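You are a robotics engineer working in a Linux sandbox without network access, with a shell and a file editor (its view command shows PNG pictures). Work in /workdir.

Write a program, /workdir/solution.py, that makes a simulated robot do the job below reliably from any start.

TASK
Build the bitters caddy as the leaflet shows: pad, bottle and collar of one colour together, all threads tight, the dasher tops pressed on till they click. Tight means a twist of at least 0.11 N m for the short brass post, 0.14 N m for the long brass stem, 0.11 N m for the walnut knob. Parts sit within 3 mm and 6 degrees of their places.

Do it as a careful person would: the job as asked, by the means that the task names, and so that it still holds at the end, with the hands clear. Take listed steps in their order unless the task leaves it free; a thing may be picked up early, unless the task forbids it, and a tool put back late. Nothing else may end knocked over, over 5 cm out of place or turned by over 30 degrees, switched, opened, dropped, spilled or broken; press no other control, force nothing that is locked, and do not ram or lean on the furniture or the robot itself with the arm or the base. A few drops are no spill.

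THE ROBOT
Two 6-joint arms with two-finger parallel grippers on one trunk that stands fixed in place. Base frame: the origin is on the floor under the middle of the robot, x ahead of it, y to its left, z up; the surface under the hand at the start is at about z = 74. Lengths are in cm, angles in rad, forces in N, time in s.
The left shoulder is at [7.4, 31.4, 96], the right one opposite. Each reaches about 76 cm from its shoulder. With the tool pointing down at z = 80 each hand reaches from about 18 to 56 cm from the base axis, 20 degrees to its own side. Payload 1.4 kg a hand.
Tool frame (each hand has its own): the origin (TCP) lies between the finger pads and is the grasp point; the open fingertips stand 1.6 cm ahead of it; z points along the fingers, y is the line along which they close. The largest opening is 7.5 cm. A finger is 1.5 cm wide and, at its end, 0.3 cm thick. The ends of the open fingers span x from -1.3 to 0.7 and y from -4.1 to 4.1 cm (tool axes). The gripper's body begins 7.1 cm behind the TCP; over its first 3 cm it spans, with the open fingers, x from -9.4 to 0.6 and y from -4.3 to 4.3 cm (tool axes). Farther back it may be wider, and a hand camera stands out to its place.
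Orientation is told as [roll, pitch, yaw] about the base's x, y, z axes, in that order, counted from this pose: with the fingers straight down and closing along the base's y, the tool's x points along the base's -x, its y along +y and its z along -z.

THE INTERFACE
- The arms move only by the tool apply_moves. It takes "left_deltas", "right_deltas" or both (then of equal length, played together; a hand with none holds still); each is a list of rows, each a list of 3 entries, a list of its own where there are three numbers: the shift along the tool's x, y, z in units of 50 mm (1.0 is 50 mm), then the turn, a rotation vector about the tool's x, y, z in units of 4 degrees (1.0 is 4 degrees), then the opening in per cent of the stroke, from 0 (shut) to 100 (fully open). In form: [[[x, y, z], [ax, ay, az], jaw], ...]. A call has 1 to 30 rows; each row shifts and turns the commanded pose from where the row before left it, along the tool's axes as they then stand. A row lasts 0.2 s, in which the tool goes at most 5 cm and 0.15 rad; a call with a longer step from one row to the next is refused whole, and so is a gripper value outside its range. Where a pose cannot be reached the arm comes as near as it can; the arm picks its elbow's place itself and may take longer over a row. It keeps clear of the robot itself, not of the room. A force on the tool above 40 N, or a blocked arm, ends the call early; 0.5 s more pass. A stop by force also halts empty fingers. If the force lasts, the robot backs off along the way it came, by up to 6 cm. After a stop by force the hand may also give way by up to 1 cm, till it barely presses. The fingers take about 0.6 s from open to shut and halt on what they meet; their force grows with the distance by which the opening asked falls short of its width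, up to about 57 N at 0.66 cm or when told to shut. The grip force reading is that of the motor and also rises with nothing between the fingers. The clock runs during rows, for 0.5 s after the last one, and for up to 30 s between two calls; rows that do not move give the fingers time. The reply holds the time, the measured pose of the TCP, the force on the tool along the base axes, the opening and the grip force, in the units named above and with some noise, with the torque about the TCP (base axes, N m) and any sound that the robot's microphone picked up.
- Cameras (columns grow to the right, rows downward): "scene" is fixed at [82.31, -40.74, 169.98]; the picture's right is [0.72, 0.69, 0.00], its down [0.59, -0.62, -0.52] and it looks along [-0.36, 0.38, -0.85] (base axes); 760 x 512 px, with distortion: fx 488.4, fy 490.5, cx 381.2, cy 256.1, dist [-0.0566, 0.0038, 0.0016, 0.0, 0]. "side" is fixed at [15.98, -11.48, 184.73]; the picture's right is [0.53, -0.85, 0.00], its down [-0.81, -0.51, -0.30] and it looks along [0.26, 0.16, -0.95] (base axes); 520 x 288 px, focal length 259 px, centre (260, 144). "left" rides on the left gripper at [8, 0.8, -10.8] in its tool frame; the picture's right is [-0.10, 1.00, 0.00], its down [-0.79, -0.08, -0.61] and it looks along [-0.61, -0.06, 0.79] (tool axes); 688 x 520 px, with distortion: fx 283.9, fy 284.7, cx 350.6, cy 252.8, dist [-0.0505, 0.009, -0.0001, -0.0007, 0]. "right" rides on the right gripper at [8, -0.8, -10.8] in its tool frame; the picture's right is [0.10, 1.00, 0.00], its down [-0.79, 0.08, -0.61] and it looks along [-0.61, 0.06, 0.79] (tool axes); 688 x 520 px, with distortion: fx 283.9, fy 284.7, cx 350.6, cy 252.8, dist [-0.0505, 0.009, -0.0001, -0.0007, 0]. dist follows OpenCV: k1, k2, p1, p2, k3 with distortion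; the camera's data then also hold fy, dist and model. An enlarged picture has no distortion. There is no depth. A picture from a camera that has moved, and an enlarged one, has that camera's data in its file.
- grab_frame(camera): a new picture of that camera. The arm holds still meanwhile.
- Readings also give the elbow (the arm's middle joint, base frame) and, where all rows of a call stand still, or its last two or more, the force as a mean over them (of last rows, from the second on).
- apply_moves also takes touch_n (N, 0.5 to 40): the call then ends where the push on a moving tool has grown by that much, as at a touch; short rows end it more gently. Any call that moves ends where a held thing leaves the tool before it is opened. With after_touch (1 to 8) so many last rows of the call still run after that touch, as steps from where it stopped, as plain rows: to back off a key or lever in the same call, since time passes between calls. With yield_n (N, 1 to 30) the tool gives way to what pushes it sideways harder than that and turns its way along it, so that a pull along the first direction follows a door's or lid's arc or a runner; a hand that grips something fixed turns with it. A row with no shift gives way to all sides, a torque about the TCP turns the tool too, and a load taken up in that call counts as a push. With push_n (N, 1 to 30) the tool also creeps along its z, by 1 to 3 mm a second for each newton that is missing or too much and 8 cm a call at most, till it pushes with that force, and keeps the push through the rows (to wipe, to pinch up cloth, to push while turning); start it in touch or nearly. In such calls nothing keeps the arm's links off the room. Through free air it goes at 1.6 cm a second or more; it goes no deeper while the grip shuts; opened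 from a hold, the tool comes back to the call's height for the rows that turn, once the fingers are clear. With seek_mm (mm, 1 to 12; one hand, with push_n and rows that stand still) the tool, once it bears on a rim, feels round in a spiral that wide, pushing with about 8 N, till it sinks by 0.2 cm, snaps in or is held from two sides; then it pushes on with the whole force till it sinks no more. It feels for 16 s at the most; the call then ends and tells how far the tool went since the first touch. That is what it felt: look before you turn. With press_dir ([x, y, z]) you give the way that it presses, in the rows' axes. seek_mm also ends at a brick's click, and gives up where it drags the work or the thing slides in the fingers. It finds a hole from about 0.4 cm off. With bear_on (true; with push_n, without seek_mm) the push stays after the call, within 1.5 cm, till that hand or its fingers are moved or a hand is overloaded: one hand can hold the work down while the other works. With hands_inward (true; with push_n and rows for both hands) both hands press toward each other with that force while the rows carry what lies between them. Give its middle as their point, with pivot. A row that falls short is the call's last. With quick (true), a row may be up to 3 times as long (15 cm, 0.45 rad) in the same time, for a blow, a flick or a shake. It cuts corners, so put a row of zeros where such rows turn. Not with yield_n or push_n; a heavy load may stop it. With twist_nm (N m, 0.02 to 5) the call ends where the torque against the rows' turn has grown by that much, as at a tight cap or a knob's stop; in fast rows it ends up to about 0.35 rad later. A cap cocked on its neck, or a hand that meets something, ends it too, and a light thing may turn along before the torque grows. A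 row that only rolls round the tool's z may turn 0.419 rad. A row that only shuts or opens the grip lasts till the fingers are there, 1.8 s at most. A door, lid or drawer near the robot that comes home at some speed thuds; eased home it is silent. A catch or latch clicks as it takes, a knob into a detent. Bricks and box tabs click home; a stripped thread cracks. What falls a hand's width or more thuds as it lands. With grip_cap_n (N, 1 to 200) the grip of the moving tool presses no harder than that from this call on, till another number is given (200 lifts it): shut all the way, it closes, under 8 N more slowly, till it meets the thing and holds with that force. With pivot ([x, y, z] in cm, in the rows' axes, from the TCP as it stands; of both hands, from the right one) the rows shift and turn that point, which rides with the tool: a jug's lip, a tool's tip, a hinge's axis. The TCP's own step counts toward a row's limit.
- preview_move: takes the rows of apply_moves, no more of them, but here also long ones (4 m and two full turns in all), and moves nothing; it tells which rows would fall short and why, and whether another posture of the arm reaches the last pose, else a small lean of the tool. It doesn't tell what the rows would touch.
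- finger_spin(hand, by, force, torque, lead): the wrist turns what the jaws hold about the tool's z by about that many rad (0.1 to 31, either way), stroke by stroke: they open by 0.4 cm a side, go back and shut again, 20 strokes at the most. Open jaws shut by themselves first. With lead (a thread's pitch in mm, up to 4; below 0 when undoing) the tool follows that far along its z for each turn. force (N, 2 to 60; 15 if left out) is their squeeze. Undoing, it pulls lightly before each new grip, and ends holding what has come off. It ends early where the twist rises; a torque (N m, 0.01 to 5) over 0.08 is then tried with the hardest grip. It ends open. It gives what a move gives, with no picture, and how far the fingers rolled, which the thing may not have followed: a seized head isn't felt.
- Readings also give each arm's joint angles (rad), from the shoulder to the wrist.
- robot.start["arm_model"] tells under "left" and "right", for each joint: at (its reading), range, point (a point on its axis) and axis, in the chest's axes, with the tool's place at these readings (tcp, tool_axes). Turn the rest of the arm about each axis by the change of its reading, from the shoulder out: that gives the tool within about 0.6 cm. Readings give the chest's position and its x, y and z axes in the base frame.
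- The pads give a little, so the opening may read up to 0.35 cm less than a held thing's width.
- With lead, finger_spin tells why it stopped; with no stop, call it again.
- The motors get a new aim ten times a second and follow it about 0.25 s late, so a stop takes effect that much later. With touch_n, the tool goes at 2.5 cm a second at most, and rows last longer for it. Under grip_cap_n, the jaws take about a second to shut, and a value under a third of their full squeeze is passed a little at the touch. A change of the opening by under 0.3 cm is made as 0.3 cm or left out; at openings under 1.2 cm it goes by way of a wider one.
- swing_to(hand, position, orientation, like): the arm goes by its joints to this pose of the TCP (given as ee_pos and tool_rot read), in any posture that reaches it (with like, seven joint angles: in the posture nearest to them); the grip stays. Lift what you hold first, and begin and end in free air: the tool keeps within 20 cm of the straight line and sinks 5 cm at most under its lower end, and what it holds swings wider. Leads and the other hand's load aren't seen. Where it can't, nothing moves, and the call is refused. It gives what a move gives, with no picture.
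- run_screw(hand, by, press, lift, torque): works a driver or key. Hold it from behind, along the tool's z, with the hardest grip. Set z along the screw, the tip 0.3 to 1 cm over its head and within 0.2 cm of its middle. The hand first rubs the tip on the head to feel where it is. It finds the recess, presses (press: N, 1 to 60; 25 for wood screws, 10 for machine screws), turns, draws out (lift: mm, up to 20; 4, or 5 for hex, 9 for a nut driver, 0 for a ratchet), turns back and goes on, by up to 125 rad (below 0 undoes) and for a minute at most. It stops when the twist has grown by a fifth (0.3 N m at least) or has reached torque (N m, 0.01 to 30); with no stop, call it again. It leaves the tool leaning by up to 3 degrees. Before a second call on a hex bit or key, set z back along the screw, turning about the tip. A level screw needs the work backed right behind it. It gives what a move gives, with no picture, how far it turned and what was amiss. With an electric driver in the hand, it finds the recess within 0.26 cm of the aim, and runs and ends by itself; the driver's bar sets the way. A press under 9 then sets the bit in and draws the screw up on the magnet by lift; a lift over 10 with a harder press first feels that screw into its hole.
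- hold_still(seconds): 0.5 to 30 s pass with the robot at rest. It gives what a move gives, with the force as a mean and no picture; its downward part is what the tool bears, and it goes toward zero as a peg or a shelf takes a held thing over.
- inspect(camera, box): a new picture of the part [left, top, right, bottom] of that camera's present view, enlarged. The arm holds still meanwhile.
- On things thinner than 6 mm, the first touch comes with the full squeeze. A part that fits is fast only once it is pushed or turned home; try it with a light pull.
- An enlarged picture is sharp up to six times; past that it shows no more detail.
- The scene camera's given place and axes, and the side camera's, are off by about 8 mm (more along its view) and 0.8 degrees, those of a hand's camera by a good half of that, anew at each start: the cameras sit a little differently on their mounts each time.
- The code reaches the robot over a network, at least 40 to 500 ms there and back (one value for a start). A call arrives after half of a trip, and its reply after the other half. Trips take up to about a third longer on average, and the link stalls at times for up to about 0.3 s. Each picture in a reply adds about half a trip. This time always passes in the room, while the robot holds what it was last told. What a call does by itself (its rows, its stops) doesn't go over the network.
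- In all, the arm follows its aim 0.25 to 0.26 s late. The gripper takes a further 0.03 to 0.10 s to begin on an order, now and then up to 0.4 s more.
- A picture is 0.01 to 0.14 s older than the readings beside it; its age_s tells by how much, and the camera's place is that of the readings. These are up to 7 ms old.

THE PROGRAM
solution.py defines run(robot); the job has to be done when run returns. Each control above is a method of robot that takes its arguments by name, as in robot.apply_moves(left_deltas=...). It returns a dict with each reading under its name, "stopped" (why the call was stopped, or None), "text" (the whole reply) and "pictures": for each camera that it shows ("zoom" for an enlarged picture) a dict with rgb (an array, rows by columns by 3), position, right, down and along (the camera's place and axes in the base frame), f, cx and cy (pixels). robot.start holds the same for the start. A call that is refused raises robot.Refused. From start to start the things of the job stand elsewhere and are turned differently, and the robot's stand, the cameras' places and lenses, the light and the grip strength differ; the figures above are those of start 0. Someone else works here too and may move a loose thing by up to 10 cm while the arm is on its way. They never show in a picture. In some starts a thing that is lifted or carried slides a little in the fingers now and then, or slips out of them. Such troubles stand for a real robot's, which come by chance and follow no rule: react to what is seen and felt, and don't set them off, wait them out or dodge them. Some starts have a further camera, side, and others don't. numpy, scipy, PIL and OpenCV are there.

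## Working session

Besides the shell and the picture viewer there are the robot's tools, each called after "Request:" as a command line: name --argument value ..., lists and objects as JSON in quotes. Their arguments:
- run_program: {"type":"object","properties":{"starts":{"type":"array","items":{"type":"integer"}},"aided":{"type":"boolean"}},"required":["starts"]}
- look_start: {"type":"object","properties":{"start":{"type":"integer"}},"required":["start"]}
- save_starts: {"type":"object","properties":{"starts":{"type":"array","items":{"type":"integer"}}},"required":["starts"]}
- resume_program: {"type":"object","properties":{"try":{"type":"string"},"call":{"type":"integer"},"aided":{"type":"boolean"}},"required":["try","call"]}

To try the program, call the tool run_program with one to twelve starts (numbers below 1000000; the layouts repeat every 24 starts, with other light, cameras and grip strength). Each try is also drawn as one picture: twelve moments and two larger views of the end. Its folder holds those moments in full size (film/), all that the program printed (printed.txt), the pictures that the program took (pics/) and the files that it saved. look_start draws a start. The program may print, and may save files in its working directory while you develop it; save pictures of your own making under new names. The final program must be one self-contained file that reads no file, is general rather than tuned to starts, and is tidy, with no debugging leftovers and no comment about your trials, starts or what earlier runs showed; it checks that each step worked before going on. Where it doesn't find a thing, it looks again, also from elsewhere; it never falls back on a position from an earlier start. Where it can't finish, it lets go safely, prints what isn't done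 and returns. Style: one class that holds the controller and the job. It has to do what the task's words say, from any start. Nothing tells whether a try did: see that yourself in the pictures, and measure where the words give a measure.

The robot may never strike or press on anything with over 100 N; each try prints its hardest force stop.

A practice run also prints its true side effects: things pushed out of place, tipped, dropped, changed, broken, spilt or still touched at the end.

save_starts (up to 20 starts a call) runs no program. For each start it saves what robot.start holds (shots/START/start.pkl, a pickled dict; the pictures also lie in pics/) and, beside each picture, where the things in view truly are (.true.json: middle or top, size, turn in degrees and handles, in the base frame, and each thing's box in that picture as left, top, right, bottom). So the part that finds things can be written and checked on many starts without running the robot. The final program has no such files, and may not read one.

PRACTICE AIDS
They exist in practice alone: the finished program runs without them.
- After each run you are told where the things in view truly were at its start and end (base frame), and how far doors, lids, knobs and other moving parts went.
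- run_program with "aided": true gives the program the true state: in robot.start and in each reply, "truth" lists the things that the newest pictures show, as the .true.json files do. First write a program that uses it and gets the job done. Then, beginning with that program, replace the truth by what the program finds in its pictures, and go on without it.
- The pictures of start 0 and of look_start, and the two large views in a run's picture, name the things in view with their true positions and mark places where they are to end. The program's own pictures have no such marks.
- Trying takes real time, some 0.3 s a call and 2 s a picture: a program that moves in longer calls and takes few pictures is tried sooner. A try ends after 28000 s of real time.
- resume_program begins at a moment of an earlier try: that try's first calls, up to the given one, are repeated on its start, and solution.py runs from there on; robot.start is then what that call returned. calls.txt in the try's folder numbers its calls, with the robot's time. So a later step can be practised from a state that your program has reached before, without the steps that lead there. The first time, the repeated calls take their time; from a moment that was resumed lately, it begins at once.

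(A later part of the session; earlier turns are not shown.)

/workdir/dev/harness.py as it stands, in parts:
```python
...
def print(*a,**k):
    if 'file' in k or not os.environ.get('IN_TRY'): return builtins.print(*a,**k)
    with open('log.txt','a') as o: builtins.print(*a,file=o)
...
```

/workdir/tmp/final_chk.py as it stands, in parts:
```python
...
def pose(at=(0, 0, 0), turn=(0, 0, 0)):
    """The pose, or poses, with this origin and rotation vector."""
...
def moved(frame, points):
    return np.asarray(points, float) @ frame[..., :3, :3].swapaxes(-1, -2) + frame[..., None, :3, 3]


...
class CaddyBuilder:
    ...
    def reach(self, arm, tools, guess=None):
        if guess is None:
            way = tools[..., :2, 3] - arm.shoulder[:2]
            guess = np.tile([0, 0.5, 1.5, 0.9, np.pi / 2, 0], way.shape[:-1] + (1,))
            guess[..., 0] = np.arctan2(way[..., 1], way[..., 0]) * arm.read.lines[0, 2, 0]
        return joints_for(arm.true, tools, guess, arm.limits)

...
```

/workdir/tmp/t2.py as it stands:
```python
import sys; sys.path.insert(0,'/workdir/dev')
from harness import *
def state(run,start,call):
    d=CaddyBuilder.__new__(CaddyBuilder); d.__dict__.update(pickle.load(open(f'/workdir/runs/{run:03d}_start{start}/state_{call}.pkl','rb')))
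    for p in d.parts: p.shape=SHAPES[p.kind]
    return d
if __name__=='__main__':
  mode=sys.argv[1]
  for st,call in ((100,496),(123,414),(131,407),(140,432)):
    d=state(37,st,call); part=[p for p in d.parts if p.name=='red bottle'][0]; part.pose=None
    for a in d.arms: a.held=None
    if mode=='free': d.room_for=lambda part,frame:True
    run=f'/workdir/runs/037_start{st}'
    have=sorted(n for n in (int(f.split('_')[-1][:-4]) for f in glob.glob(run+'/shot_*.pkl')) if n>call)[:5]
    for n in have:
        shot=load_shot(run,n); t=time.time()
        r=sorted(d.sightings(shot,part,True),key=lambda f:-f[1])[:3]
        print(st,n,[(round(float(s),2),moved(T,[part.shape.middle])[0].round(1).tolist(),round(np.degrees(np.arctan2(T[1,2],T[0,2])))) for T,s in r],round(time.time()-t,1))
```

```bash
cd /workdir; cat dev/harness.py | head -120; ls runs | tail -15; ls runs/045_start180 | grep -v '^shot\|^state' | head -20; grep -n "forearm\|leant" -r runs/*/calls.txt runs/*/printed.txt runs/*/*.txt 2>/dev/null | cut -c1-260 | sort -u | head -20
```

```text
import sys,pickle,os,time,traceback,glob
sys.path.insert(0,'/workdir/dev')
os.environ.setdefault('OMP_NUM_THREADS','1'); os.environ.setdefault('OPENBLAS_NUM_THREADS','1')
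import caddy
from caddy import *
cv2.setNumThreads(1)
np.set_printoptions(precision=3, suppress=True, linewidth=200)
import builtins
def print(*a,**k):
    if 'file' in k or not os.environ.get('IN_TRY'): return builtins.print(*a,**k)
    with open('log.txt','a') as o: builtins.print(*a,file=o)
caddy.print=lambda *a: None if a[0].startswith("Setback") else (print(*a),builtins.print(*a))
class Tap:
    def __init__(s,robot,n=0): os.environ['IN_TRY']='1'; s._r=robot; s.n=n; s.start=robot.start; s.Refused=robot.Refused; s.truth=robot.start.get('truth'); s.log=[]
    def __getattr__(s,k):
        f=getattr(s._r,k)
        def g(**a):
            r=f(**a); s.n+=1
            if r.get('truth'): s.truth=r['truth']
            if r.get('stopped'): print(f'[{s.n}] STOPPED',r['stopped'][:200])
            extra=[l for l in r['text'].split('\n') if not l.startswith(('left_','right_','chest','time','stops so far','left joints','right joints')) and l.strip()] if 'time' in r else []
            if extra and not r.get('stopped'): print(f'[{s.n}]',' | '.join(extra)[:300])
            if 'time' in r:
                h=a.get('hand') or ('left' if 'left_deltas' in a else 'right')
                with open('trace.txt','a') as o: print(s.n,k[:5],h[0],len(a.get(h+'_deltas',[])),'t',r['time'],r[h+'_ee_pos'],r[h+'_tool_rot'],'w',r[h+'_grip_width'],r[h+'_grasp_force'],'F',r.get(h+'_mean force',r[h+'_contact_force']),r[h+'_moment'],*extra,file=o)
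            return r
        return g
def vec(T): return np.r_[T[:3,3],np.degrees(Rotation.from_matrix(T[:3,:3]).as_rotvec())]
def dif(A,B): d=difference(A,B); return np.r_[d[:3],np.degrees(d[3:])]
class Dev(CaddyBuilder):
    DRAW=True; KEEP=False
    def __init__(s,robot,state=None):
        if state:
            run,start,call=state; f=f"/workdir/runs/{run:03d}_start{start}/state_{call}.pkl"
            s.__dict__.update(pickle.load(open(f,'rb'))); s.robot=Tap(robot,call)
            for p in s.parts:
                p.shape=SHAPES[p.kind]; p.__dict__.setdefault('hemmed',False)
            s.base.done=True; s.__dict__.setdefault('chance',np.random.default_rng(0)); s.setbacks=0
        else: super().__init__(Tap(robot))
        s._drawn={}
    def say(s,*a):
        with open('log.txt','a') as o: print(f'[{s.robot.n}]',*a,file=o)
    def mark(s,name=''):
        d={k:v for k,v in s.__dict__.items() if k not in('robot','_drawn')}; d['reply']=dict(s.reply,pictures=None)
        pickle.dump(d,open(f'state_{s.robot.n}.pkl','wb')); s.say('=====',name,f't={s.reply["time"]:.0f} cpu={time.process_time():.0f}')
    def look(s,*a,**k):
        sh=super().look(*a,**k); sh.n=s.robot.n
        pickle.dump(dict(pose=sh.pose,focus=sh.focus,centre=sh.centre,hand=sh.hand.pose,width=sh.arm.width,arm=sh.arm.name,joints=sh.arm.joints),open(f'shot_{sh.n}.pkl','wb')); return sh
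    def fit(s,shot,shape,frame,doubt,covers=(),*a,**k):
        T,share=super().fit(shot,shape,frame,doubt,covers,*a,**k)
        s._share=share
        if not getattr(s,'_in',0): s.draw(shot,shape,T,share,covers)
        return T,share
    def locate(s,shot,shape,frame,span,doubt,covers=(),*a,**k):
        s._in=1; r=super().locate(shot,shape,frame,span,doubt,covers,*a,**k); s._in=0; s.draw(shot,shape,*surest(r),covers); return r
    def draw(s,shot,shape,T,share,covers):
        if s.DRAW and share>.15:
            if shot.n not in s._drawn: s._drawn={shot.n:(255*(shot.rgb/255.)**.7).astype(np.uint8)}
            im=s._drawn[shot.n]; P,uv,n=s.outline(shot,shape,T,250,covers)
            if len(uv):
                for u in uv: cv2.circle(im,tuple(np.round(u*16).astype(int).tolist()),14,(255,0,255),-1,cv2.LINE_AA,4)
                cv2.putText(im,f'{share:.2f}',tuple(np.clip(uv.min(0),15,480).astype(int).tolist()),0,.5,(255,255,0),1)
            cv2.imwrite(f'fit_{shot.n:04d}.jpg',im[...,::-1])
    def true(s,name): return [t for t in s.robot.truth if name in t['name']]
def raw_file(d,n):
    ns=sorted(int(f.split('_')[-1][:-4]) for f in glob.glob(d+'/shot_*.pkl')); ps=sorted(glob.glob(d+'/pics/*_zoom.png'),key=lambda f:int(os.path.basename(f).split('_')[0]))
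    return ps[ns.index(n)-len(ns)] if n in ns else None
def load_shot(run,n):
    d=glob.glob(f'/workdir/runs/{run:03d}_*')[0] if isinstance(run,int) else run
    m=pickle.load(open(f'{d}/shot_{n}.pkl','rb')); rgb=cv2.imread(raw_file(d,n))[...,::-1].copy()
    return Record(pose=m['pose'],focus=m['focus'],centre=m['centre'],rgb=rgb,image=cv2.GaussianBlur(rgb.astype(np.float32),(0,0),.8),fields={},n=n,width=m['width'],joints=m['joints'],armname=m['arm'],
                  hand=Record(shape=hand_shape(round(m['width'],1)).without_camera,pose=m['hand']))
def _settle(s,arm,*a):
    e=lambda:(moved(kinematics(arm.true,arm.goal)[0],[PAD])-moved(s.tool(arm),[PAD]))[0]*10
    e0=e(); n=s.robot.n; r=CaddyBuilder.settle(s,arm,*a)
    open('settle.txt','a').write(f'{s.robot.n} {arm.name} {a} {np.round(s.misses,2).tolist()}\n')
    if getattr(s,'VS',0): s.say('settle',e0.round(1),'->',e().round(1),s.robot.n-n,'bias',(arm.bias*1e3).round(0))
    return r
Dev.settle=_settle
NAMES={'post':'post','stem':'stem','knob':'knob','plate':'plate','bottle':'bottle','collar':'collar','top':'dasher'}
def true_parts(truth):
    out=[]
    for t in truth:
        w=t['name'].split(); k=NAMES.get(w[-1])
        if k:
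            T=pose([*t['centre'][:2],t['foot_top_z'][0]],Z*np.radians(t['yaw']))
            out.append(Record(kind=k,colour=w[0] if w[0] in POCKETS else None,shape=SHAPES[k],pose=T,placed=False,t=t))
    return out
def report_cal(s):
    print=s.say; r=s._cal; print((r.x[:30].reshape(2,15)*np.r_[[57.3]*6,1,1,1,[57.3]*3,1,1,1]).round(2)); f=r.fun[30:].reshape(-1,6)*([.4]*3+[.172]*3); print('views',[len(a.views) for a in s.arms],'rms',f.std(0).round(2),'max',abs(f).max(0).round(2),'base',vec(s.base.pose))

def _fmt(a):
    if isinstance(a,np.ndarray) and a.shape==(4,4): return vec(a).round(2)
    if isinstance(a,(float,np.floating)): return round(float(a),2)
    return a
Dev.tell=lambda s,*a: s.say(*map(_fmt,a))
def _sp(s,shot,part,*a,**k):
    T=part.pose; r=CaddyBuilder.sight(s,shot,part,*a,**k); s.say('    saw',part.name,r,round(s._sure,2),dif(T,part.pose).round(2)); return r
def _cmp(s,*a):
    r=CaddyBuilder.compare(s,*a); s._sure=r[1]; return r
def _sh(s,shot):
    T=shot.arm.grasp; r=CaddyBuilder.sight_held(s,shot); s.say('    held',round(s._s,2),dif(T,shot.arm.grasp).round(2),'grasp',vec(shot.arm.grasp).round(1)); return r
def _inst(s,part):
    s.say('install',part.name); CaddyBuilder.install(s,part); s.mark(part.name+' done')
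def _rec(s,shots,part,*a):
    D=s.DRAW; s.DRAW=False; CaddyBuilder.recognise(s,shots,part,*a); s.DRAW=D; s.say('  recognise',part.name,None if part.pose is None else vec(part.pose).round(1))
def _surv(s): s.mark('prepared'); report_cal(s); CaddyBuilder.survey(s); s.mark('surveyed')
def _bh(s,arm,part,*a):
    h=CaddyBuilder.best_hold(s,arm,part,*a); T=part.pose@h; s.say('  hold',vec(T)[:3].round(1),'tilt',round(np.degrees(np.arccos(-T[2,2]))),'q',s.reach(arm,T)[0].round(2)); return h
def _regain(s): s.mark('before regain'); CaddyBuilder.regain(s)
Dev.sight=_sp; Dev.sight_held=_sh; Dev.compare=_cmp; Dev.install=_inst; Dev.recognise=_rec; Dev.survey=_surv; Dev.best_hold=_bh; Dev.regain=_regain
def _sc(s,*a):
    T=s.base.pose; r=CaddyBuilder.sight_caddy(s,*a); s.say('    caddy',r,round(s._sure,2),dif(T,s.base.pose).round(2)); return r
Dev.sight_caddy=_sc
import copy
def _probe(s,arm,seat,label):
    part=arm.held; keep=(arm.grasp,[(p,p.pose) for p in s.parts])
    def off():
        A=part.host.pose@seat; B=s.tool(arm)@arm.grasp; b=s.bearing(arm,A[:3,3]); d=spin(Z,-b)[:3,:3]@(B[:3,3]-A[:3,3]); return (d*10).round(1)
    T=s.tool(arm); b=s.bearing(arm,T[:3,3]); hd=np.arctan2(-T[1,0],-T[0,0])-b
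042_start111
043_start140
044_start107
045_start172
045_start173
045_start174
045_start175
045_start176
045_start177
045_start178
045_start179
045_start180
045_start181
045_start182
045_start183
calls.txt
film
film.png
fit_0004.jpg
fit_0007.jpg
fit_0011.jpg
fit_0014.jpg
fit_0016.jpg
fit_0018.jpg
fit_0021.jpg
fit_0033.jpg
fit_0037.jpg
fit_0039.jpg
fit_0041.jpg
fit_0044.jpg
fit_0046.jpg
fit_0048.jpg
fit_0050.jpg
fit_0053.jpg
fit_0055.jpg
runs/037_start131/log.txt:607:[497] the left forearm leant on something, up to 9 N | head pan, tilt: [0.03, 1.026]
runs/037_start131/log.txt:609:[499] the left forearm leant on something, up to 9 N | head pan, tilt: [0.03, 1.026]
runs/037_start131/log.txt:736:[623] the left forearm leant on something, up to 11 N | head pan, tilt: [0.03, 1.026]
runs/037_start131/log.txt:738:[625] the left forearm leant on something, up to 11 N | head pan, tilt: [0.03, 1.026]
runs/037_start131/log.txt:868:[750] the left forearm leant on something, up to 5 N | head pan, tilt: [0.03, 1.026]
runs/037_start131/trace.txt:390:497 apply l 5 t 1117.1 [45.18, 61.1, 94.85] [0.01, -0.588, -0.178] w 1.19 0.1 F [1.1, -4.2, 2.8] [-0.08, 0.14, 0.12] the left forearm leant on something, up to 9 N head pan, tilt: [0.03, 1.026]
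runs/037_start131/trace.txt:391:499 apply l 8 t 1121.2 [50.32, 46.28, 97.69] [0.016, -0.363, -0.436] w 1.19 0.1 F [-8.9, -3.9, -4.4] [-0.02, -0.11, -0.05] the left forearm leant on something, up to 9 N head pan, tilt: [0.03, 1.026]
runs/037_start131/trace.txt:456:623 apply l 5 t 1357.3 [45.33, 61.11, 94.91] [0.012, -0.595, -0.183] w 1.19 0.1 F [8.0, 2.3, 5.1] [-0.08, 0.22, 0.05] the left forearm leant on something, up to 11 N head pan, tilt: [0.03, 1.026]
runs/037_start131/trace.txt:457:625 apply l 8 t 1361.3 [50.2, 46.31, 97.7] [0.016, -0.365, -0.438] w 1.19 0.0 F [-13.2, -3.9, -5.7] [-0.03, -0.09, -0.08] the left forearm leant on something, up to 11 N head pan, tilt: [0.03, 1.026]
runs/037_start131/trace.txt:522:749 apply l 5 t 1598.5 [45.03, 60.93, 94.74] [0.007, -0.572, -0.173] w 1.19 0.0 F [4.9, 4.7, 2.7] [-0.06, 0.05, 0.0] the left forearm leant on something, up to 10 N head pan, tilt: [0.03, 1.026] stopped in row 5 (left hand): the
runs/037_start131/trace.txt:523:750 apply l 15 t 1602.3 [44.74, 60.7, 99.49] [-0.011, -0.56, -0.163] w 1.19 0.0 F [-6.0, -7.9, -4.1] [-0.03, 0.08, 0.05] the left forearm leant on something, up to 5 N head pan, tilt: [0.03, 1.026]
runs/037_start131/trace.txt:571:839 apply l 5 t 1775.4 [45.01, 60.9, 94.76] [0.003, -0.569, -0.174] w 1.19 0.2 F [1.4, -0.2, 0.7] [-0.01, -0.05, 0.04] the left forearm leant on something, up to 24 N head pan, tilt: [0.03, 1.026] stopped in row 5 (left hand): t
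runs/037_start131/trace.txt:619:928 apply l 5 t 1950.9 [45.17, 61.0, 95.06] [0.012, -0.576, -0.175] w 1.19 0.1 F [0.0, -1.3, -0.1] [-0.03, 0.0, 0.03] the left forearm leant on something, up to 10 N head pan, tilt: [0.03, 1.026] stopped in row 5 (left hand): th
runs/037_start140/log.txt:222:[522] the left forearm leant on something, up to 11 N
runs/037_start140/log.txt:224:[524] the left forearm leant on something, up to 10 N
runs/037_start140/log.txt:287:[648] the left forearm leant on something, up to 10 N
runs/037_start140/log.txt:289:[650] the left forearm leant on something, up to 10 N
runs/037_start140/trace.txt:411:522 apply l 4 t 1073.2 [46.95, 55.62, 94.04] [-0.058, -0.605, -0.257] w 1.19 0.1 F [8.5, 0.7, 4.4] [-0.11, 0.08, -0.02] the left forearm leant on something, up to 11 N
runs/037_start140/trace.txt:412:524 apply l 8 t 1077.5 [51.15, 41.25, 97.13] [-0.051, -0.372, -0.52] w 1.19 0.0 F [-7.0, -2.4, -3.4] [-0.03, -0.08, -0.04] the left forearm leant on something, up to 10 N
runs/037_start140/trace.txt:477:648 apply l 4 t 1296.8 [46.9, 55.55, 93.97] [-0.068, -0.6, -0.249] w 1.19 0.1 F [-0.5, -8.9, -0.4] [-0.02, 0.16, 0.07] the left forearm leant on something, up to 10 N
```

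```bash
cd /workdir; cat dev/lg.sh; dev/lg.sh 45 180 1828 1842 trace | cut -c1-700 | head -80
```

```text
#!/bin/bash
# lg.sh RUN START FROM TO [file]
f=/workdir/runs/$(printf %03d $1)_start$2/${5:-log}.txt
if [ -z "$5" ]; then awk -v a=$3 -v b=$4 '{n=substr($1,2,length($1)-2)+0} n>=a && n<=b' $f | cut -c1-180; else awk -v a=$3 -v b=$4 '$1>=a && $1<=b' $f | cut -c1-230; fi
1829 apply l 12 t 4650.1 [47.75, 34.66, 96.02] [-0.068, -0.279, -0.71] w 2.9 0.1 F [0.7, 0.0, 1.6] [0.05, 0.06, 0.06]
1831 apply l 6 t 4654.6 [36.95, 32.69, 97.27] [-0.065, -0.159, -0.733] w 2.9 0.0 F [1.4, 1.9, 0.8] [-0.05, -0.12, -0.08]
1833 apply l 6 t 4660.1 [22.82, 32.36, 97.64] [-0.08, -0.16, -0.758] w 2.9 0.0 F [3.9, -1.7, 1.3] [0.08, -0.05, 0.05]
1835 apply l 12 t 4667.1 [42.65, 50.09, 95.41] [-0.098, -0.38, -0.307] w 2.9 0.0 F [-10.7, -11.1, -2.9] [-0.13, 0.27, -0.05] the left forearm leant on something, up to 16 N
1837 apply l 5 t 4670.5 [41.16, 49.88, 94.99] [-0.098, -0.361, -0.293] w 2.9 0.1 F [-2.4, -0.8, -0.7] [-0.04, -0.02, 0.0] the left forearm leant on something, up to 11 N stopped in row 3 (left hand): the arm was blocked; the comma
1838 swing l 0 t 4671.4 [41.18, 49.83, 94.99] [-0.098, -0.361, -0.295] w 2.9 0.0 F [-0.1, -0.6, 0.3] [0.0, 0.02, -0.01]
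1839 apply l 14 t 4674.9 [23.67, 41.42, 100.07] [-0.002, 0.077, 0.597] w 2.9 0.2 F [2.7, 0.7, 1.4] [-0.03, -0.06, -0.03]
1840 apply r 14 t 4678.4 [47.5, -19.08, 98.32] [0.019, -0.299, 0.166] w 1.2 0.1 F [-6.2, -2.3, -2.1] [0.05, 0.03, 0.01]
1842 apply r 4 t 4682.2 [47.32, -11.21, 98.14] [0.014, -0.284, 0.334] w 1.2 0.0 F [2.3, -0.2, 0.9] [0.12, 0.07, 0.0]
```

```bash
cd /workdir; grep -l "leant" runs/*/trace.txt; grep -h "leant" runs/*/trace.txt | awk '{print $3,$7,$8,$9,$10,$11,$12}' | sort | uniq -c | head -50; grep -ho "the [a-z ]* leant on [a-z ]*" runs/*/trace.txt | sort | uniq -c; ls runs/045_start180/film runs/045_start180/pics | head -30
```

```text
runs/037_start131/trace.txt
runs/037_start140/trace.txt
runs/039_start100/trace.txt
runs/045_start180/trace.txt
      1 l [34.79, 48.68, 97.39] [-0.081, -0.152, -0.22]
      1 l [34.91, 48.66, 97.39] [-0.073, -0.154, -0.223]
      1 l [34.93, 48.83, 97.86] [-0.079, -0.159, -0.225]
      1 l [34.96, 48.59, 97.33] [-0.077, -0.149, -0.223]
      1 l [34.99, 48.88, 97.35] [-0.079, -0.157, -0.227]
      1 l [35.0, 48.97, 97.36] [-0.073, -0.161, -0.225]
      1 l [35.01, 49.07, 97.93] [-0.073, -0.16, -0.222]
      1 l [35.28, 48.68, 97.43] [-0.072, -0.15, -0.218]
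      1 l [40.47, 48.51, 94.52] [-0.141, -0.504, -0.339]
      1 l [41.16, 49.88, 94.99] [-0.098, -0.361, -0.293]
      1 l [42.3, 49.85, 95.34] [-0.111, -0.379, -0.319]
      1 l [42.56, 49.81, 94.92] [-0.113, -0.379, -0.328]
      1 l [42.65, 50.09, 95.41] [-0.098, -0.38, -0.307]
      1 l [42.68, 49.75, 94.87] [-0.117, -0.379, -0.33]
      1 l [42.81, 49.72, 95.47] [-0.117, -0.388, -0.332]
      1 l [42.85, 49.9, 95.03] [-0.106, -0.384, -0.328]
      1 l [42.91, 50.01, 95.27] [-0.098, -0.386, -0.323]
      1 l [42.93, 49.96, 94.94] [-0.101, -0.386, -0.324]
      1 l [44.74, 60.7, 99.49] [-0.011, -0.56, -0.163]
      1 l [45.01, 60.9, 94.76] [0.003, -0.569, -0.174]
      1 l [45.03, 60.93, 94.74] [0.007, -0.572, -0.173]
      1 l [45.17, 61.0, 95.06] [0.012, -0.576, -0.175]
      1 l [45.18, 61.1, 94.85] [0.01, -0.588, -0.178]
      1 l [45.33, 61.11, 94.91] [0.012, -0.595, -0.183]
      1 l [46.9, 55.55, 93.97] [-0.068, -0.6, -0.249]
      1 l [46.95, 55.62, 94.04] [-0.058, -0.605, -0.257]
      1 l [50.2, 46.31, 97.7] [0.016, -0.365, -0.438]
      1 l [50.32, 46.28, 97.69] [0.016, -0.363, -0.436]
      1 l [51.15, 41.25, 97.13] [-0.051, -0.372, -0.52]
      1 l [51.33, 41.19, 97.18] [-0.051, -0.375, -0.52]
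      1 r [25.14, -17.01, 76.53] [-0.042, 0.491, 1.842]
      1 r [25.19, -17.07, 76.5] [-0.052, 0.489, 1.833]
      1 r [25.24, -17.06, 76.51] [-0.045, 0.491, 1.839]
      1 r [26.2, -16.19, 77.91] [-0.124, 0.447, 1.771]
      1 r [26.24, -16.17, 77.69] [-0.128, 0.44, 1.768]
      1 r [28.69, -23.78, 75.87] [-0.045, 0.513, 1.586]
     30 the left forearm leant on something
      6 the right forearm leant on something
runs/045_start180/film:
00_0s.png
01_82s.png
02_273s.png
03_539s.png
04_922s.png
05_1407s.png
06_1948s.png
07_2964s.png
08_3478s.png
09_4061s.png
10_4989s.png
11_5766s.png

runs/045_start180/pics:
000_left.json
000_left.png
000_right.json
000_right.png
000_scene.json
000_scene.png
000_side.json
000_side.png
005_zoom.json
005_zoom.png
009_zoom.json
009_zoom.png
014_zoom.json
014_zoom.png
018_zoom.json
```

View /workdir/start0/pics/000_scene.png

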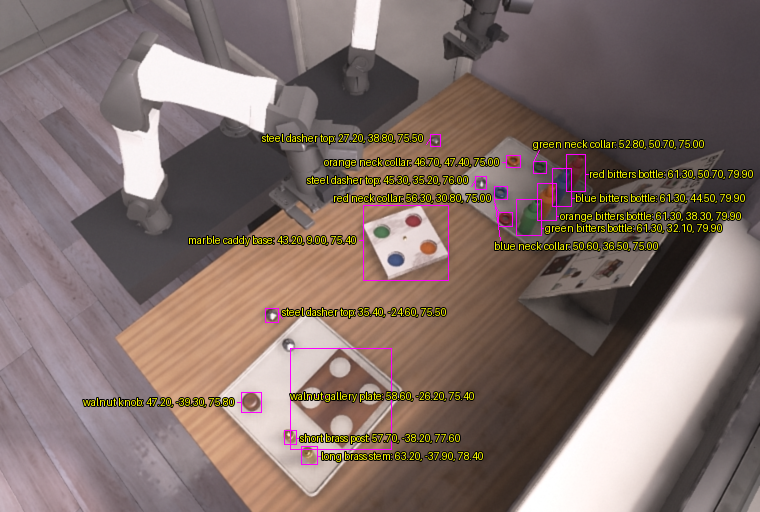

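```bash
cd /workdir; for r in 037_start131 037_start140 039_start100 045_start180; do echo $r; grep "leant" runs/$r/trace.txt | awk '{print $1,$3,$7,$8,$9,$10,$11,$12}' | head -12; done; python3 - <<'E'
import cv2,numpy as np
ims=[cv2.imread(f'/workdir/runs/{r}/pics/000_scene.png') for r in ('037_start131','037_start140','039_start100','045_start180')]
ims=[cv2.resize(i,(760,512)) for i in ims]
cv2.imwrite('/workdir/tmp/a.png',np.vstack([np.hstack(ims[:2]),np.hstack(ims[2:])]))
E
```

```text
037_start131
497 l [45.18, 61.1, 94.85] [0.01, -0.588, -0.178]
499 l [50.32, 46.28, 97.69] [0.016, -0.363, -0.436]
623 l [45.33, 61.11, 94.91] [0.012, -0.595, -0.183]
625 l [50.2, 46.31, 97.7] [0.016, -0.365, -0.438]
749 l [45.03, 60.93, 94.74] [0.007, -0.572, -0.173]
750 l [44.74, 60.7, 99.49] [-0.011, -0.56, -0.163]
839 l [45.01, 60.9, 94.76] [0.003, -0.569, -0.174]
928 l [45.17, 61.0, 95.06] [0.012, -0.576, -0.175]
037_start140
522 l [46.95, 55.62, 94.04] [-0.058, -0.605, -0.257]
524 l [51.15, 41.25, 97.13] [-0.051, -0.372, -0.52]
648 l [46.9, 55.55, 93.97] [-0.068, -0.6, -0.249]
650 l [51.33, 41.19, 97.18] [-0.051, -0.375, -0.52]
039_start100
887 r [26.24, -16.17, 77.69] [-0.128, 0.44, 1.768]
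888 r [26.2, -16.19, 77.91] [-0.124, 0.447, 1.771]
892 r [25.19, -17.07, 76.5] [-0.052, 0.489, 1.833]
893 r [25.24, -17.06, 76.51] [-0.045, 0.491, 1.839]
894 r [25.14, -17.01, 76.53] [-0.042, 0.491, 1.842]
1003 r [28.69, -23.78, 75.87] [-0.045, 0.513, 1.586]
045_start180
593 l [42.68, 49.75, 94.87] [-0.117, -0.379, -0.33]
595 l [35.0, 48.97, 97.36] [-0.073, -0.161, -0.225]
799 l [42.56, 49.81, 94.92] [-0.113, -0.379, -0.328]
801 l [34.99, 48.88, 97.35] [-0.079, -0.157, -0.227]
1005 l [42.3, 49.85, 95.34] [-0.111, -0.379, -0.319]
1007 l [34.79, 48.68, 97.39] [-0.081, -0.152, -0.22]
1211 l [42.85, 49.9, 95.03] [-0.106, -0.384, -0.328]
1213 l [34.91, 48.66, 97.39] [-0.073, -0.154, -0.223]
1418 l [42.93, 49.96, 94.94] [-0.101, -0.386, -0.324]
1420 l [34.96, 48.59, 97.33] [-0.077, -0.149, -0.223]
1627 l [42.91, 50.01, 95.27] [-0.098, -0.386, -0.323]
1629 l [35.28, 48.68, 97.43] [-0.072, -0.15, -0.218]
```

View /workdir/tmp/a.png

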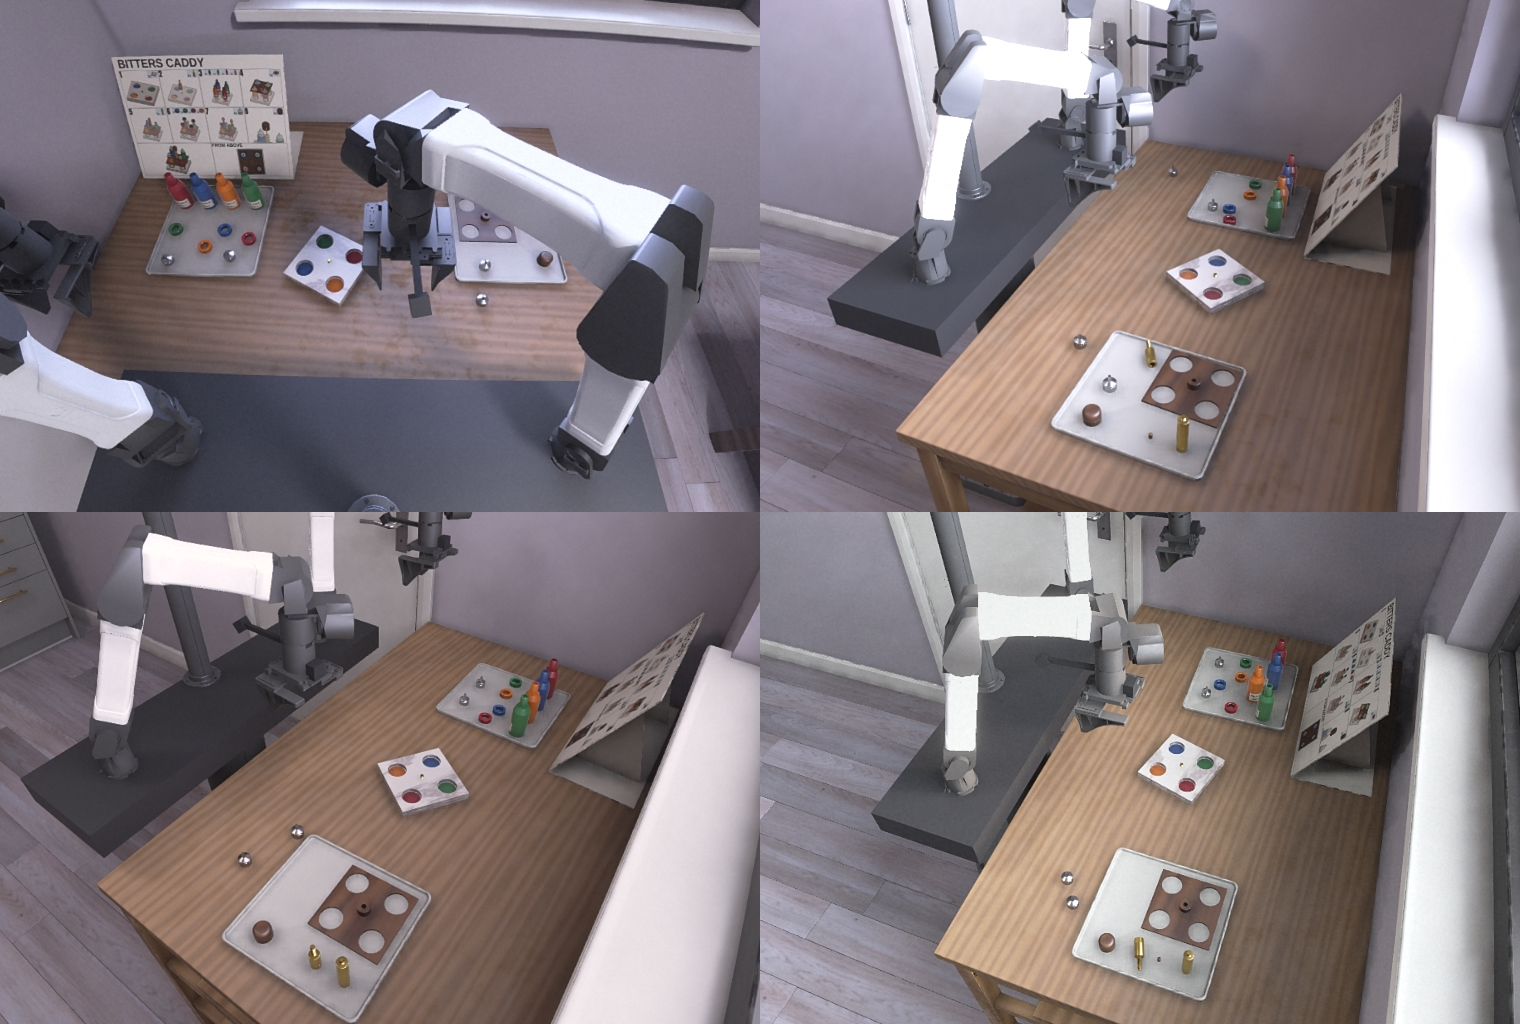

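```bash
cd /workdir; cat > tmp/t15.py <<'E'
import sys,re,glob,json; sys.path.insert(0,'/workdir/tmp')
from t2 import *
for R in sorted(glob.glob('/workdir/runs/0[34][0-9]_start*')):
    if int(R.split('/')[-1][:3]) not in (35,37,45): continue
    if not os.path.exists(R+'/trace.txt'): continue
    W=[];C=[]
    for l in open(R+'/trace.txt'):
        m=re.match(r'(\d+) \w+ l \d+ t [\d.]+ (\[.*?\]) (\[.*?\])',l)
        if not m: continue
        T=pose(eval(m[2]),Rotation.from_euler('xyz',eval(m[3])).as_rotvec())@FINGERS_DOWN
        w=moved(T,[[0,0,-20]])[0]
        (C if 'leant' in l else W).append(np.r_[w,T[1,3]])
    W=np.array(W); 
    st=sorted(glob.glob(R+'/state_*.pkl'),key=lambda f:int(f.split('_')[-1][:-4]))
    ys=None
    if len(st)>1:
        d=pickle.load(open(st[1],'rb')); ys=max(p.pose[1,3] for p in d['parts'] if p.pose is not None)
    print(R[-12:],'max wrist',W[W[:,1].argmax()].round(1),'leftmost part',None if ys is None else round(ys,1),'contacts',np.round(C[:2],1).tolist())
E
python3 tmp/t15.py
```

```text
037_start100 max wrist [ 34.6  64.3 111.3  62.4] leftmost part 56.4 contacts []
037_start102 max wrist [ 36.7  56.1 113.8  53.2] leftmost part 51.3 contacts []
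037_start113 max wrist [ 29.1  45.6 118.9  45.3] leftmost part 61.8 contacts []
037_start123 max wrist [49.3 52.1 97.1 45.2] leftmost part 46.0 contacts []
037_start131 max wrist [ 34.3  62.7 116.6  60.8] leftmost part 51.1 contacts [[34.2, 62.9, 111.5, 61.1], [43.7, 49.0, 116.4, 46.3]]
037_start140 max wrist [ 40.7  54.4 115.7  51.5] leftmost part 46.0 contacts [[36.3, 59.6, 110.5, 55.6], [45.4, 45.7, 115.7, 41.2]]
045_start172 max wrist [46.7 52.8 99.2 56.4] leftmost part 56.2 contacts []
045_start173 max wrist [47.4 50.9 99.6 51.3] leftmost part 50.4 contacts []
045_start174 max wrist [47.6 49.9 95.7 50.9] leftmost part 51.2 contacts []
045_start175 max wrist [ 48.8  51.1 100.1  51.2] leftmost part 52.1 contacts []
045_start176 max wrist [47.5 49.9 99.7 51. ] leftmost part 51.0 contacts []
045_start177 max wrist [54.2 47.5 99.9 46.3] leftmost part 47.6 contacts []
045_start178 max wrist [47.6 50.4 99.5 51.5] leftmost part 51.9 contacts []
045_start179 max wrist [46.7 50.7 99.3 51.4] leftmost part 51.0 contacts []
045_start180 max wrist [ 35.   53.7 113.6  49.8] leftmost part 40.4 contacts [[36.5, 54.3, 113.3, 49.8], [32.2, 51.1, 117.0, 49.0]]
045_start181 max wrist [47.4 50.4 99.2 51.6] leftmost part 52.0 contacts []
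045_start182 max wrist [47.3 51.2 98.9 51.7] leftmost part 52.0 contacts []
045_start183 max wrist [47.1 50.3 99.5 51.4] leftmost part 51.6 contacts []
```

```bash
cd /workdir; grep leant runs/039_start100/trace.txt | cut -c1-260; dev/lg.sh 39 100 870 900; cat runs/039_start100/printed.txt | tail -12 | cut -c1-300; for r in 172 177 180; do head -1 runs/045_start$r/trace.txt | cut -c1-100; python3 -c "
import json;d=json.load(open('runs/045_start$r/pics/000_left.json'));print(d)" | cut -c1-200; done; ls runs/039_start100/film
```

```text
887 apply r 28 t 2250.7 [26.24, -16.17, 77.69] [-0.128, 0.44, 1.768] w 1.81 44.4 F [4.2, -0.3, 1.8] [0.16, 0.0, -0.11] the right forearm leant on something, up to 5 N
888 apply r 14 t 2254.3 [26.2, -16.19, 77.91] [-0.124, 0.447, 1.771] w 1.81 44.0 F [3.0, 1.8, -0.8] [0.05, -0.02, -0.03] the right forearm leant on something, up to 4 N
892 apply r 9 t 2265.7 [25.19, -17.07, 76.5] [-0.052, 0.489, 1.833] w 1.81 44.8 F [-1.0, -0.6, 4.8] [0.23, 0.08, -0.07] the right forearm leant on something, up to 4 N
893 apply r 12 t 2269.1 [25.24, -17.06, 76.51] [-0.045, 0.491, 1.839] w 1.81 44.5 F [-0.9, 1.2, 0.8] [-0.06, -0.02, 0.03] the right forearm leant on something, up to 6 N
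894 apply r 8 t 2271.6 [25.14, -17.01, 76.53] [-0.042, 0.491, 1.842] w 1.81 44.6 F [-1.6, -4.1, 1.2] [-0.01, 0.02, -0.02] the right forearm leant on something, up to 4 N
1003 apply r 12 t 2555.2 [28.69, -23.78, 75.87] [-0.045, 0.513, 1.586] w 1.82 44.3 F [4.0, 4.4, -3.0] [-0.04, 0.03, 0.05] the right forearm leant on something, up to 4 N
[870]     saw brass stem True 0.92 [-0.09  0.06  0.15  0.03  0.05  0.15]
[870]   hold [ 24.  -29.5  75.9] tilt 30 q [-0.02  0.72  2.07  0.8   1.53  0.08]
[873]     saw brass stem True 0.88 [0.   0.07 0.02 0.04 0.17 0.18]
[886]     held 0.76 [-0.21  0.09  0.17  0.26  0.89 -0.55] grasp [  -3.9    0.1   -0.2  -90.1    2.  -154.5]
[887] the right forearm leant on something, up to 5 N
[888] the right forearm leant on something, up to 4 N
[891]     held 0.83 [-0.01  0.    0.02  0.    0.66 -0.02] grasp [ -3.9   0.1  -0.2  91.5  -0.7 154.7]
[892] the right forearm leant on something, up to 4 N
[893] the right forearm leant on something, up to 6 N
[893]   set down [-0.1  -0.26  0.1  -0.31 -1.03 -0.45] [-0.06, -0.02, 0.03]
[894] the right forearm leant on something, up to 4 N
[897]   hold [ 25.6 -21.3  76. ] tilt 42 q [ 0.07  0.35  2.54  0.37  0.87 -1.85]
The caddy is built.
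1 apply r 17 t 4.0 [23.94, -41.97, 99.99] [-0.005, 0.004, -0.599] w 7.49 0.0 F [3.4, 1.2, 2.9] [-0.0
{'position': [14.02, 51.34, 108.98], 'right': [0.0928, 0.9957, 0.0079], 'down': [0.7897, -0.0784, 0.6086], 'along': [0.6065, -0.0502, -0.7935], 'f': 283.9, 'cx': 350.6, 'cy': 252.8, 'fy': 284.7, 'dist
1 apply r 15 t 3.8 [23.96, -42.03, 99.93] [0.0, -0.002, -0.597] w 7.5 0.0 F [3.8, -1.2, 1.6] [-0.01,
{'position': [16.69, 48.82, 112.83], 'right': [0.0935, 0.9955, 0.0141], 'down': [0.7885, -0.0827, 0.6095], 'along': [0.6079, -0.0459, -0.7927], 'f': 283.9, 'cx': 350.6, 'cy': 252.8, 'fy': 284.7, 'dist
1 apply r 12 t 3.0 [23.96, -42.05, 99.99] [-0.007, -0.002, -0.597] w 7.5 0.0 F [-0.1, 1.8, -1.1] [-0
{'position': [18.64, 46.65, 109.42], 'right': [0.0918, 0.9956, 0.0172], 'down': [0.7869, -0.0832, 0.6116], 'along': [0.6103, -0.0427, -0.791], 'f': 283.9, 'cx': 350.6, 'cy': 252.8, 'fy': 284.7, 'dist'
00_0s.png
01_91s.png
02_227s.png
03_566s.png
04_977s.png
05_1335s.png
06_1825s.png
07_2499s.png
08_3241s.png
09_3989s.png
10_4662s.png
11_5169s.png
```

```bash
cd /workdir; cat > tmp/t16.py <<'E'
import sys,re,glob,json; sys.path.insert(0,'/workdir/tmp')
from t2 import *
d=state(45,180,415)
rows=[]
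for R in sorted(glob.glob('/workdir/runs/0[34][0-9]_start*')):
    if int(R.split('/')[-1][:3]) not in (36,37,38,39,45): continue
    Ts={'l':[],'r':[]}; info={'l':[],'r':[]}
    for l in open(R+'/trace.txt'):
        m=re.match(r'(\d+) \w+ ([lr]) \d+ t [\d.]+ (\[.*?\]) (\[.*?\])',l)
        if not m: continue
        T=pose(eval(m[3]),Rotation.from_euler('xyz',eval(m[4])).as_rotvec())@FINGERS_DOWN
        Ts[m[2]].append(T); info[m[2]].append((R[-12:],int(m[1]),'leant' in l))
    for k,arm in (('l',d.left),('r',d.right)):
        arm.true=arm.read
        q,ok=d.reach(arm,np.array(Ts[k]))
        for qq,o,i,T in zip(q,ok,info[k],Ts[k]):
            if o: rows.append((k,i,qq,T))
print(d.right.limits)
for k,i,q,T in rows:
    if i[2] and k=='r': print(k,i,q.round(2),moved(T,[[0,0,-20]]).round(1))
print('---- extremes')
seen=set()
for k,i,q,T in sorted(rows,key=lambda r:-abs(r[2][4]-np.pi/2))[:400]:
    key=(i[0],i[1]//30)
    if key in seen: continue
    seen.add(key); print(k,i,q.round(2),moved(T,[[0,0,-20]]).round(1))
E
python3 tmp/t16.py | head -50
```

```text
[[-2.503 -1.456  0.6   -1.456  0.115 -1.979]
 [ 2.939  1.979  2.974  1.456  3.027  1.979]]
r ('039_start100', 887, True) [ 0.99  0.56  2.2   0.61  1.97 -0.76] [[22.1 -8.4 95.6]]
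r ('039_start100', 888, True) [ 0.99  0.55  2.2   0.63  1.97 -0.76] [[22.1 -8.3 95.8]]
r ('039_start100', 892, True) [ 1.    0.62  2.2   0.63  1.96 -0.78] [[21.8 -8.3 94.1]]
r ('039_start100', 893, True) [ 1.    0.62  2.2   0.63  1.96 -0.79] [[21.9 -8.2 94.1]]
r ('039_start100', 894, True) [ 1.    0.62  2.2   0.64  1.96 -0.79] [[21.8 -8.2 94.2]]
r ('039_start100', 1003, True) [ 0.7   0.65  2.21  0.59  1.99 -0.84] [[ 27.6 -14.   93.3]]
---- extremes
r ('038_start102', 997, False) [ 0.19  0.28  2.38  0.54  0.81 -1.66] [[ 32.4 -30.5  94.3]]
r ('039_start107', 661, False) [ 0.2   0.27  2.38  0.53  0.82 -1.67] [[ 32.7 -30.1  94.8]]
r ('038_start102', 835, False) [ 0.2   0.27  2.38  0.55  0.82 -1.65] [[ 32.5 -30.3  94.7]]
l ('039_start140', 466, False) [-0.09  0.25  2.33  0.64  0.82 -1.64] [[31.6 37.9 96. ]]
r ('036_start167', 119, False) [0.83 0.36 2.24 0.54 2.32 1.62] [[21.7 -4.6 94.9]]
r ('039_start140', 700, False) [ 0.03  0.23  2.44  0.41  0.83 -1.51] [[ 31.  -34.9  94.8]]
r ('038_start102', 841, False) [ 0.2   0.41  2.43  0.35  0.83 -1.63] [[ 32.  -30.4  90.6]]
r ('038_start140', 712, False) [ 0.03  0.22  2.44  0.41  0.83 -1.51] [[ 31.  -34.8  94.9]]
r ('038_start140', 138, False) [ 0.13  0.27  2.5   0.21  0.83 -1.37] [[ 30.6 -32.4  93. ]]
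r ('036_start167', 124, False) [0.83 0.5  2.27 0.37 2.31 1.62] [[21.8 -4.6 90.7]]
r ('036_start164', 110, False) [ 0.12  0.21  2.46  0.32  0.83 -1.4 ] [[ 31.  -32.6  94.9]]
l ('038_start100', 573, False) [0.36 0.22 2.47 0.53 2.31 1.66] [[26.  16.6 94.5]]
r ('039_start107', 772, False) [-0.19  0.21  2.46  0.62  0.83 -1.83] [[ 28.6 -39.8  94.8]]
l ('039_start100', 562, False) [0.38 0.23 2.45 0.58 2.31 1.7 ] [[26.3 16.  94.6]]
l ('038_start100', 452, False) [0.36 0.19 2.41 0.64 2.31 1.68] [[27.  16.1 96.1]]
l ('039_start100', 466, False) [0.37 0.34 2.47 0.42 2.31 1.67] [[26.5 16.1 91.7]]
r ('037_start102', 719, False) [ 0.04  0.29  2.38  0.66  0.83 -1.84] [[ 32.  -34.4  94.4]]
r ('039_start140', 142, False) [ 0.12  0.21  2.47  0.29  0.83 -1.38] [[ 30.9 -32.4  94.7]]
l ('038_start100', 568, False) [0.36 0.19 2.4  0.64 2.31 1.68] [[27.  16.1 96.2]]
r ('039_start102', 742, False) [-0.19  0.22  2.46  0.64  0.83 -1.82] [[ 28.4 -39.9  94.7]]
r ('038_start102', 787, False) [ 0.03  0.3   2.36  0.68  0.83 -1.87] [[ 32.3 -34.5  94.4]]
r ('038_start140', 720, False) [ 0.03  0.38  2.49  0.2   0.83 -1.52] [[ 30.7 -34.9  90.7]]
r ('037_start102', 722, False) [ 0.04  0.44  2.41  0.5   0.84 -1.86] [[ 32.  -34.4  90.5]]
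r ('039_start102', 750, False) [-0.19  0.37  2.51  0.41  0.84 -1.81] [[ 27.9 -39.9  90.6]]
r ('038_start102', 730, False) [ 0.06  0.3   2.35  0.66  0.84 -1.82] [[ 32.8 -33.8  94.6]]
r ('039_start107', 780, False) [-0.18  0.36  2.52  0.39  0.84 -1.81] [[ 28.3 -39.5  90.8]]
r ('037_start102', 661, False) [ 0.03  0.3   2.35  0.68  0.84 -1.85] [[ 32.5 -34.5  94.7]]
r ('038_start102', 939, False) [ 0.04  0.29  2.35  0.69  0.84 -1.85] [[ 32.5 -34.4  94.8]]
r ('038_start123', 683, False) [-0.17  0.33  2.4   0.57  0.84 -1.79] [[ 30.3 -39.8  93. ]]
l ('039_start111', 589, False) [0.38 0.35 2.45 0.41 2.29 1.67] [[26.8 15.7 91.8]]
r ('037_start123', 138, False) [0.81 0.33 2.3  0.54 2.29 1.63] [[21.2 -5.9 94.8]]
l ('039_start111', 483, False) [0.37 0.34 2.48 0.4  2.29 1.66] [[26.5 16.2 91.8]]
r ('038_start123', 156, False) [0.82 0.35 2.27 0.56 2.29 1.65] [[21.3 -5.4 94.8]]
l ('039_start102', 471, False) [0.36 0.31 2.51 0.38 2.29 1.69] [[26.2 16.6 92. ]]
l ('039_start111', 479, False) [0.37 0.17 2.43 0.61 2.29 1.65] [[26.5 16.1 96.4]]
l ('038_start102', 570, False) [0.35 0.19 2.51 0.52 2.29 1.72] [[25.7 17.  94.6]]
l ('038_start102', 568, False) [0.35 0.14 2.47 0.61 2.29 1.72] [[25.9 16.9 96.3]]
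l ('038_start102', 454, False) [0.36 0.16 2.44 0.61 2.29 1.71] [[26.6 16.3 96.4]]
r ('037_start140', 153, False) [0.83 0.33 2.29 0.48 2.29 1.64] [[21.1 -5.2 95. ]]
l ('038_start113', 559, False) [0.36 0.32 2.5  0.38 2.29 1.64] [[26.  16.6 91.9]]
r ('038_start113', 690, False) [ 0.04  0.25  2.41  0.46  0.85 -1.52] [[ 31.4 -34.6  94.8]]
```

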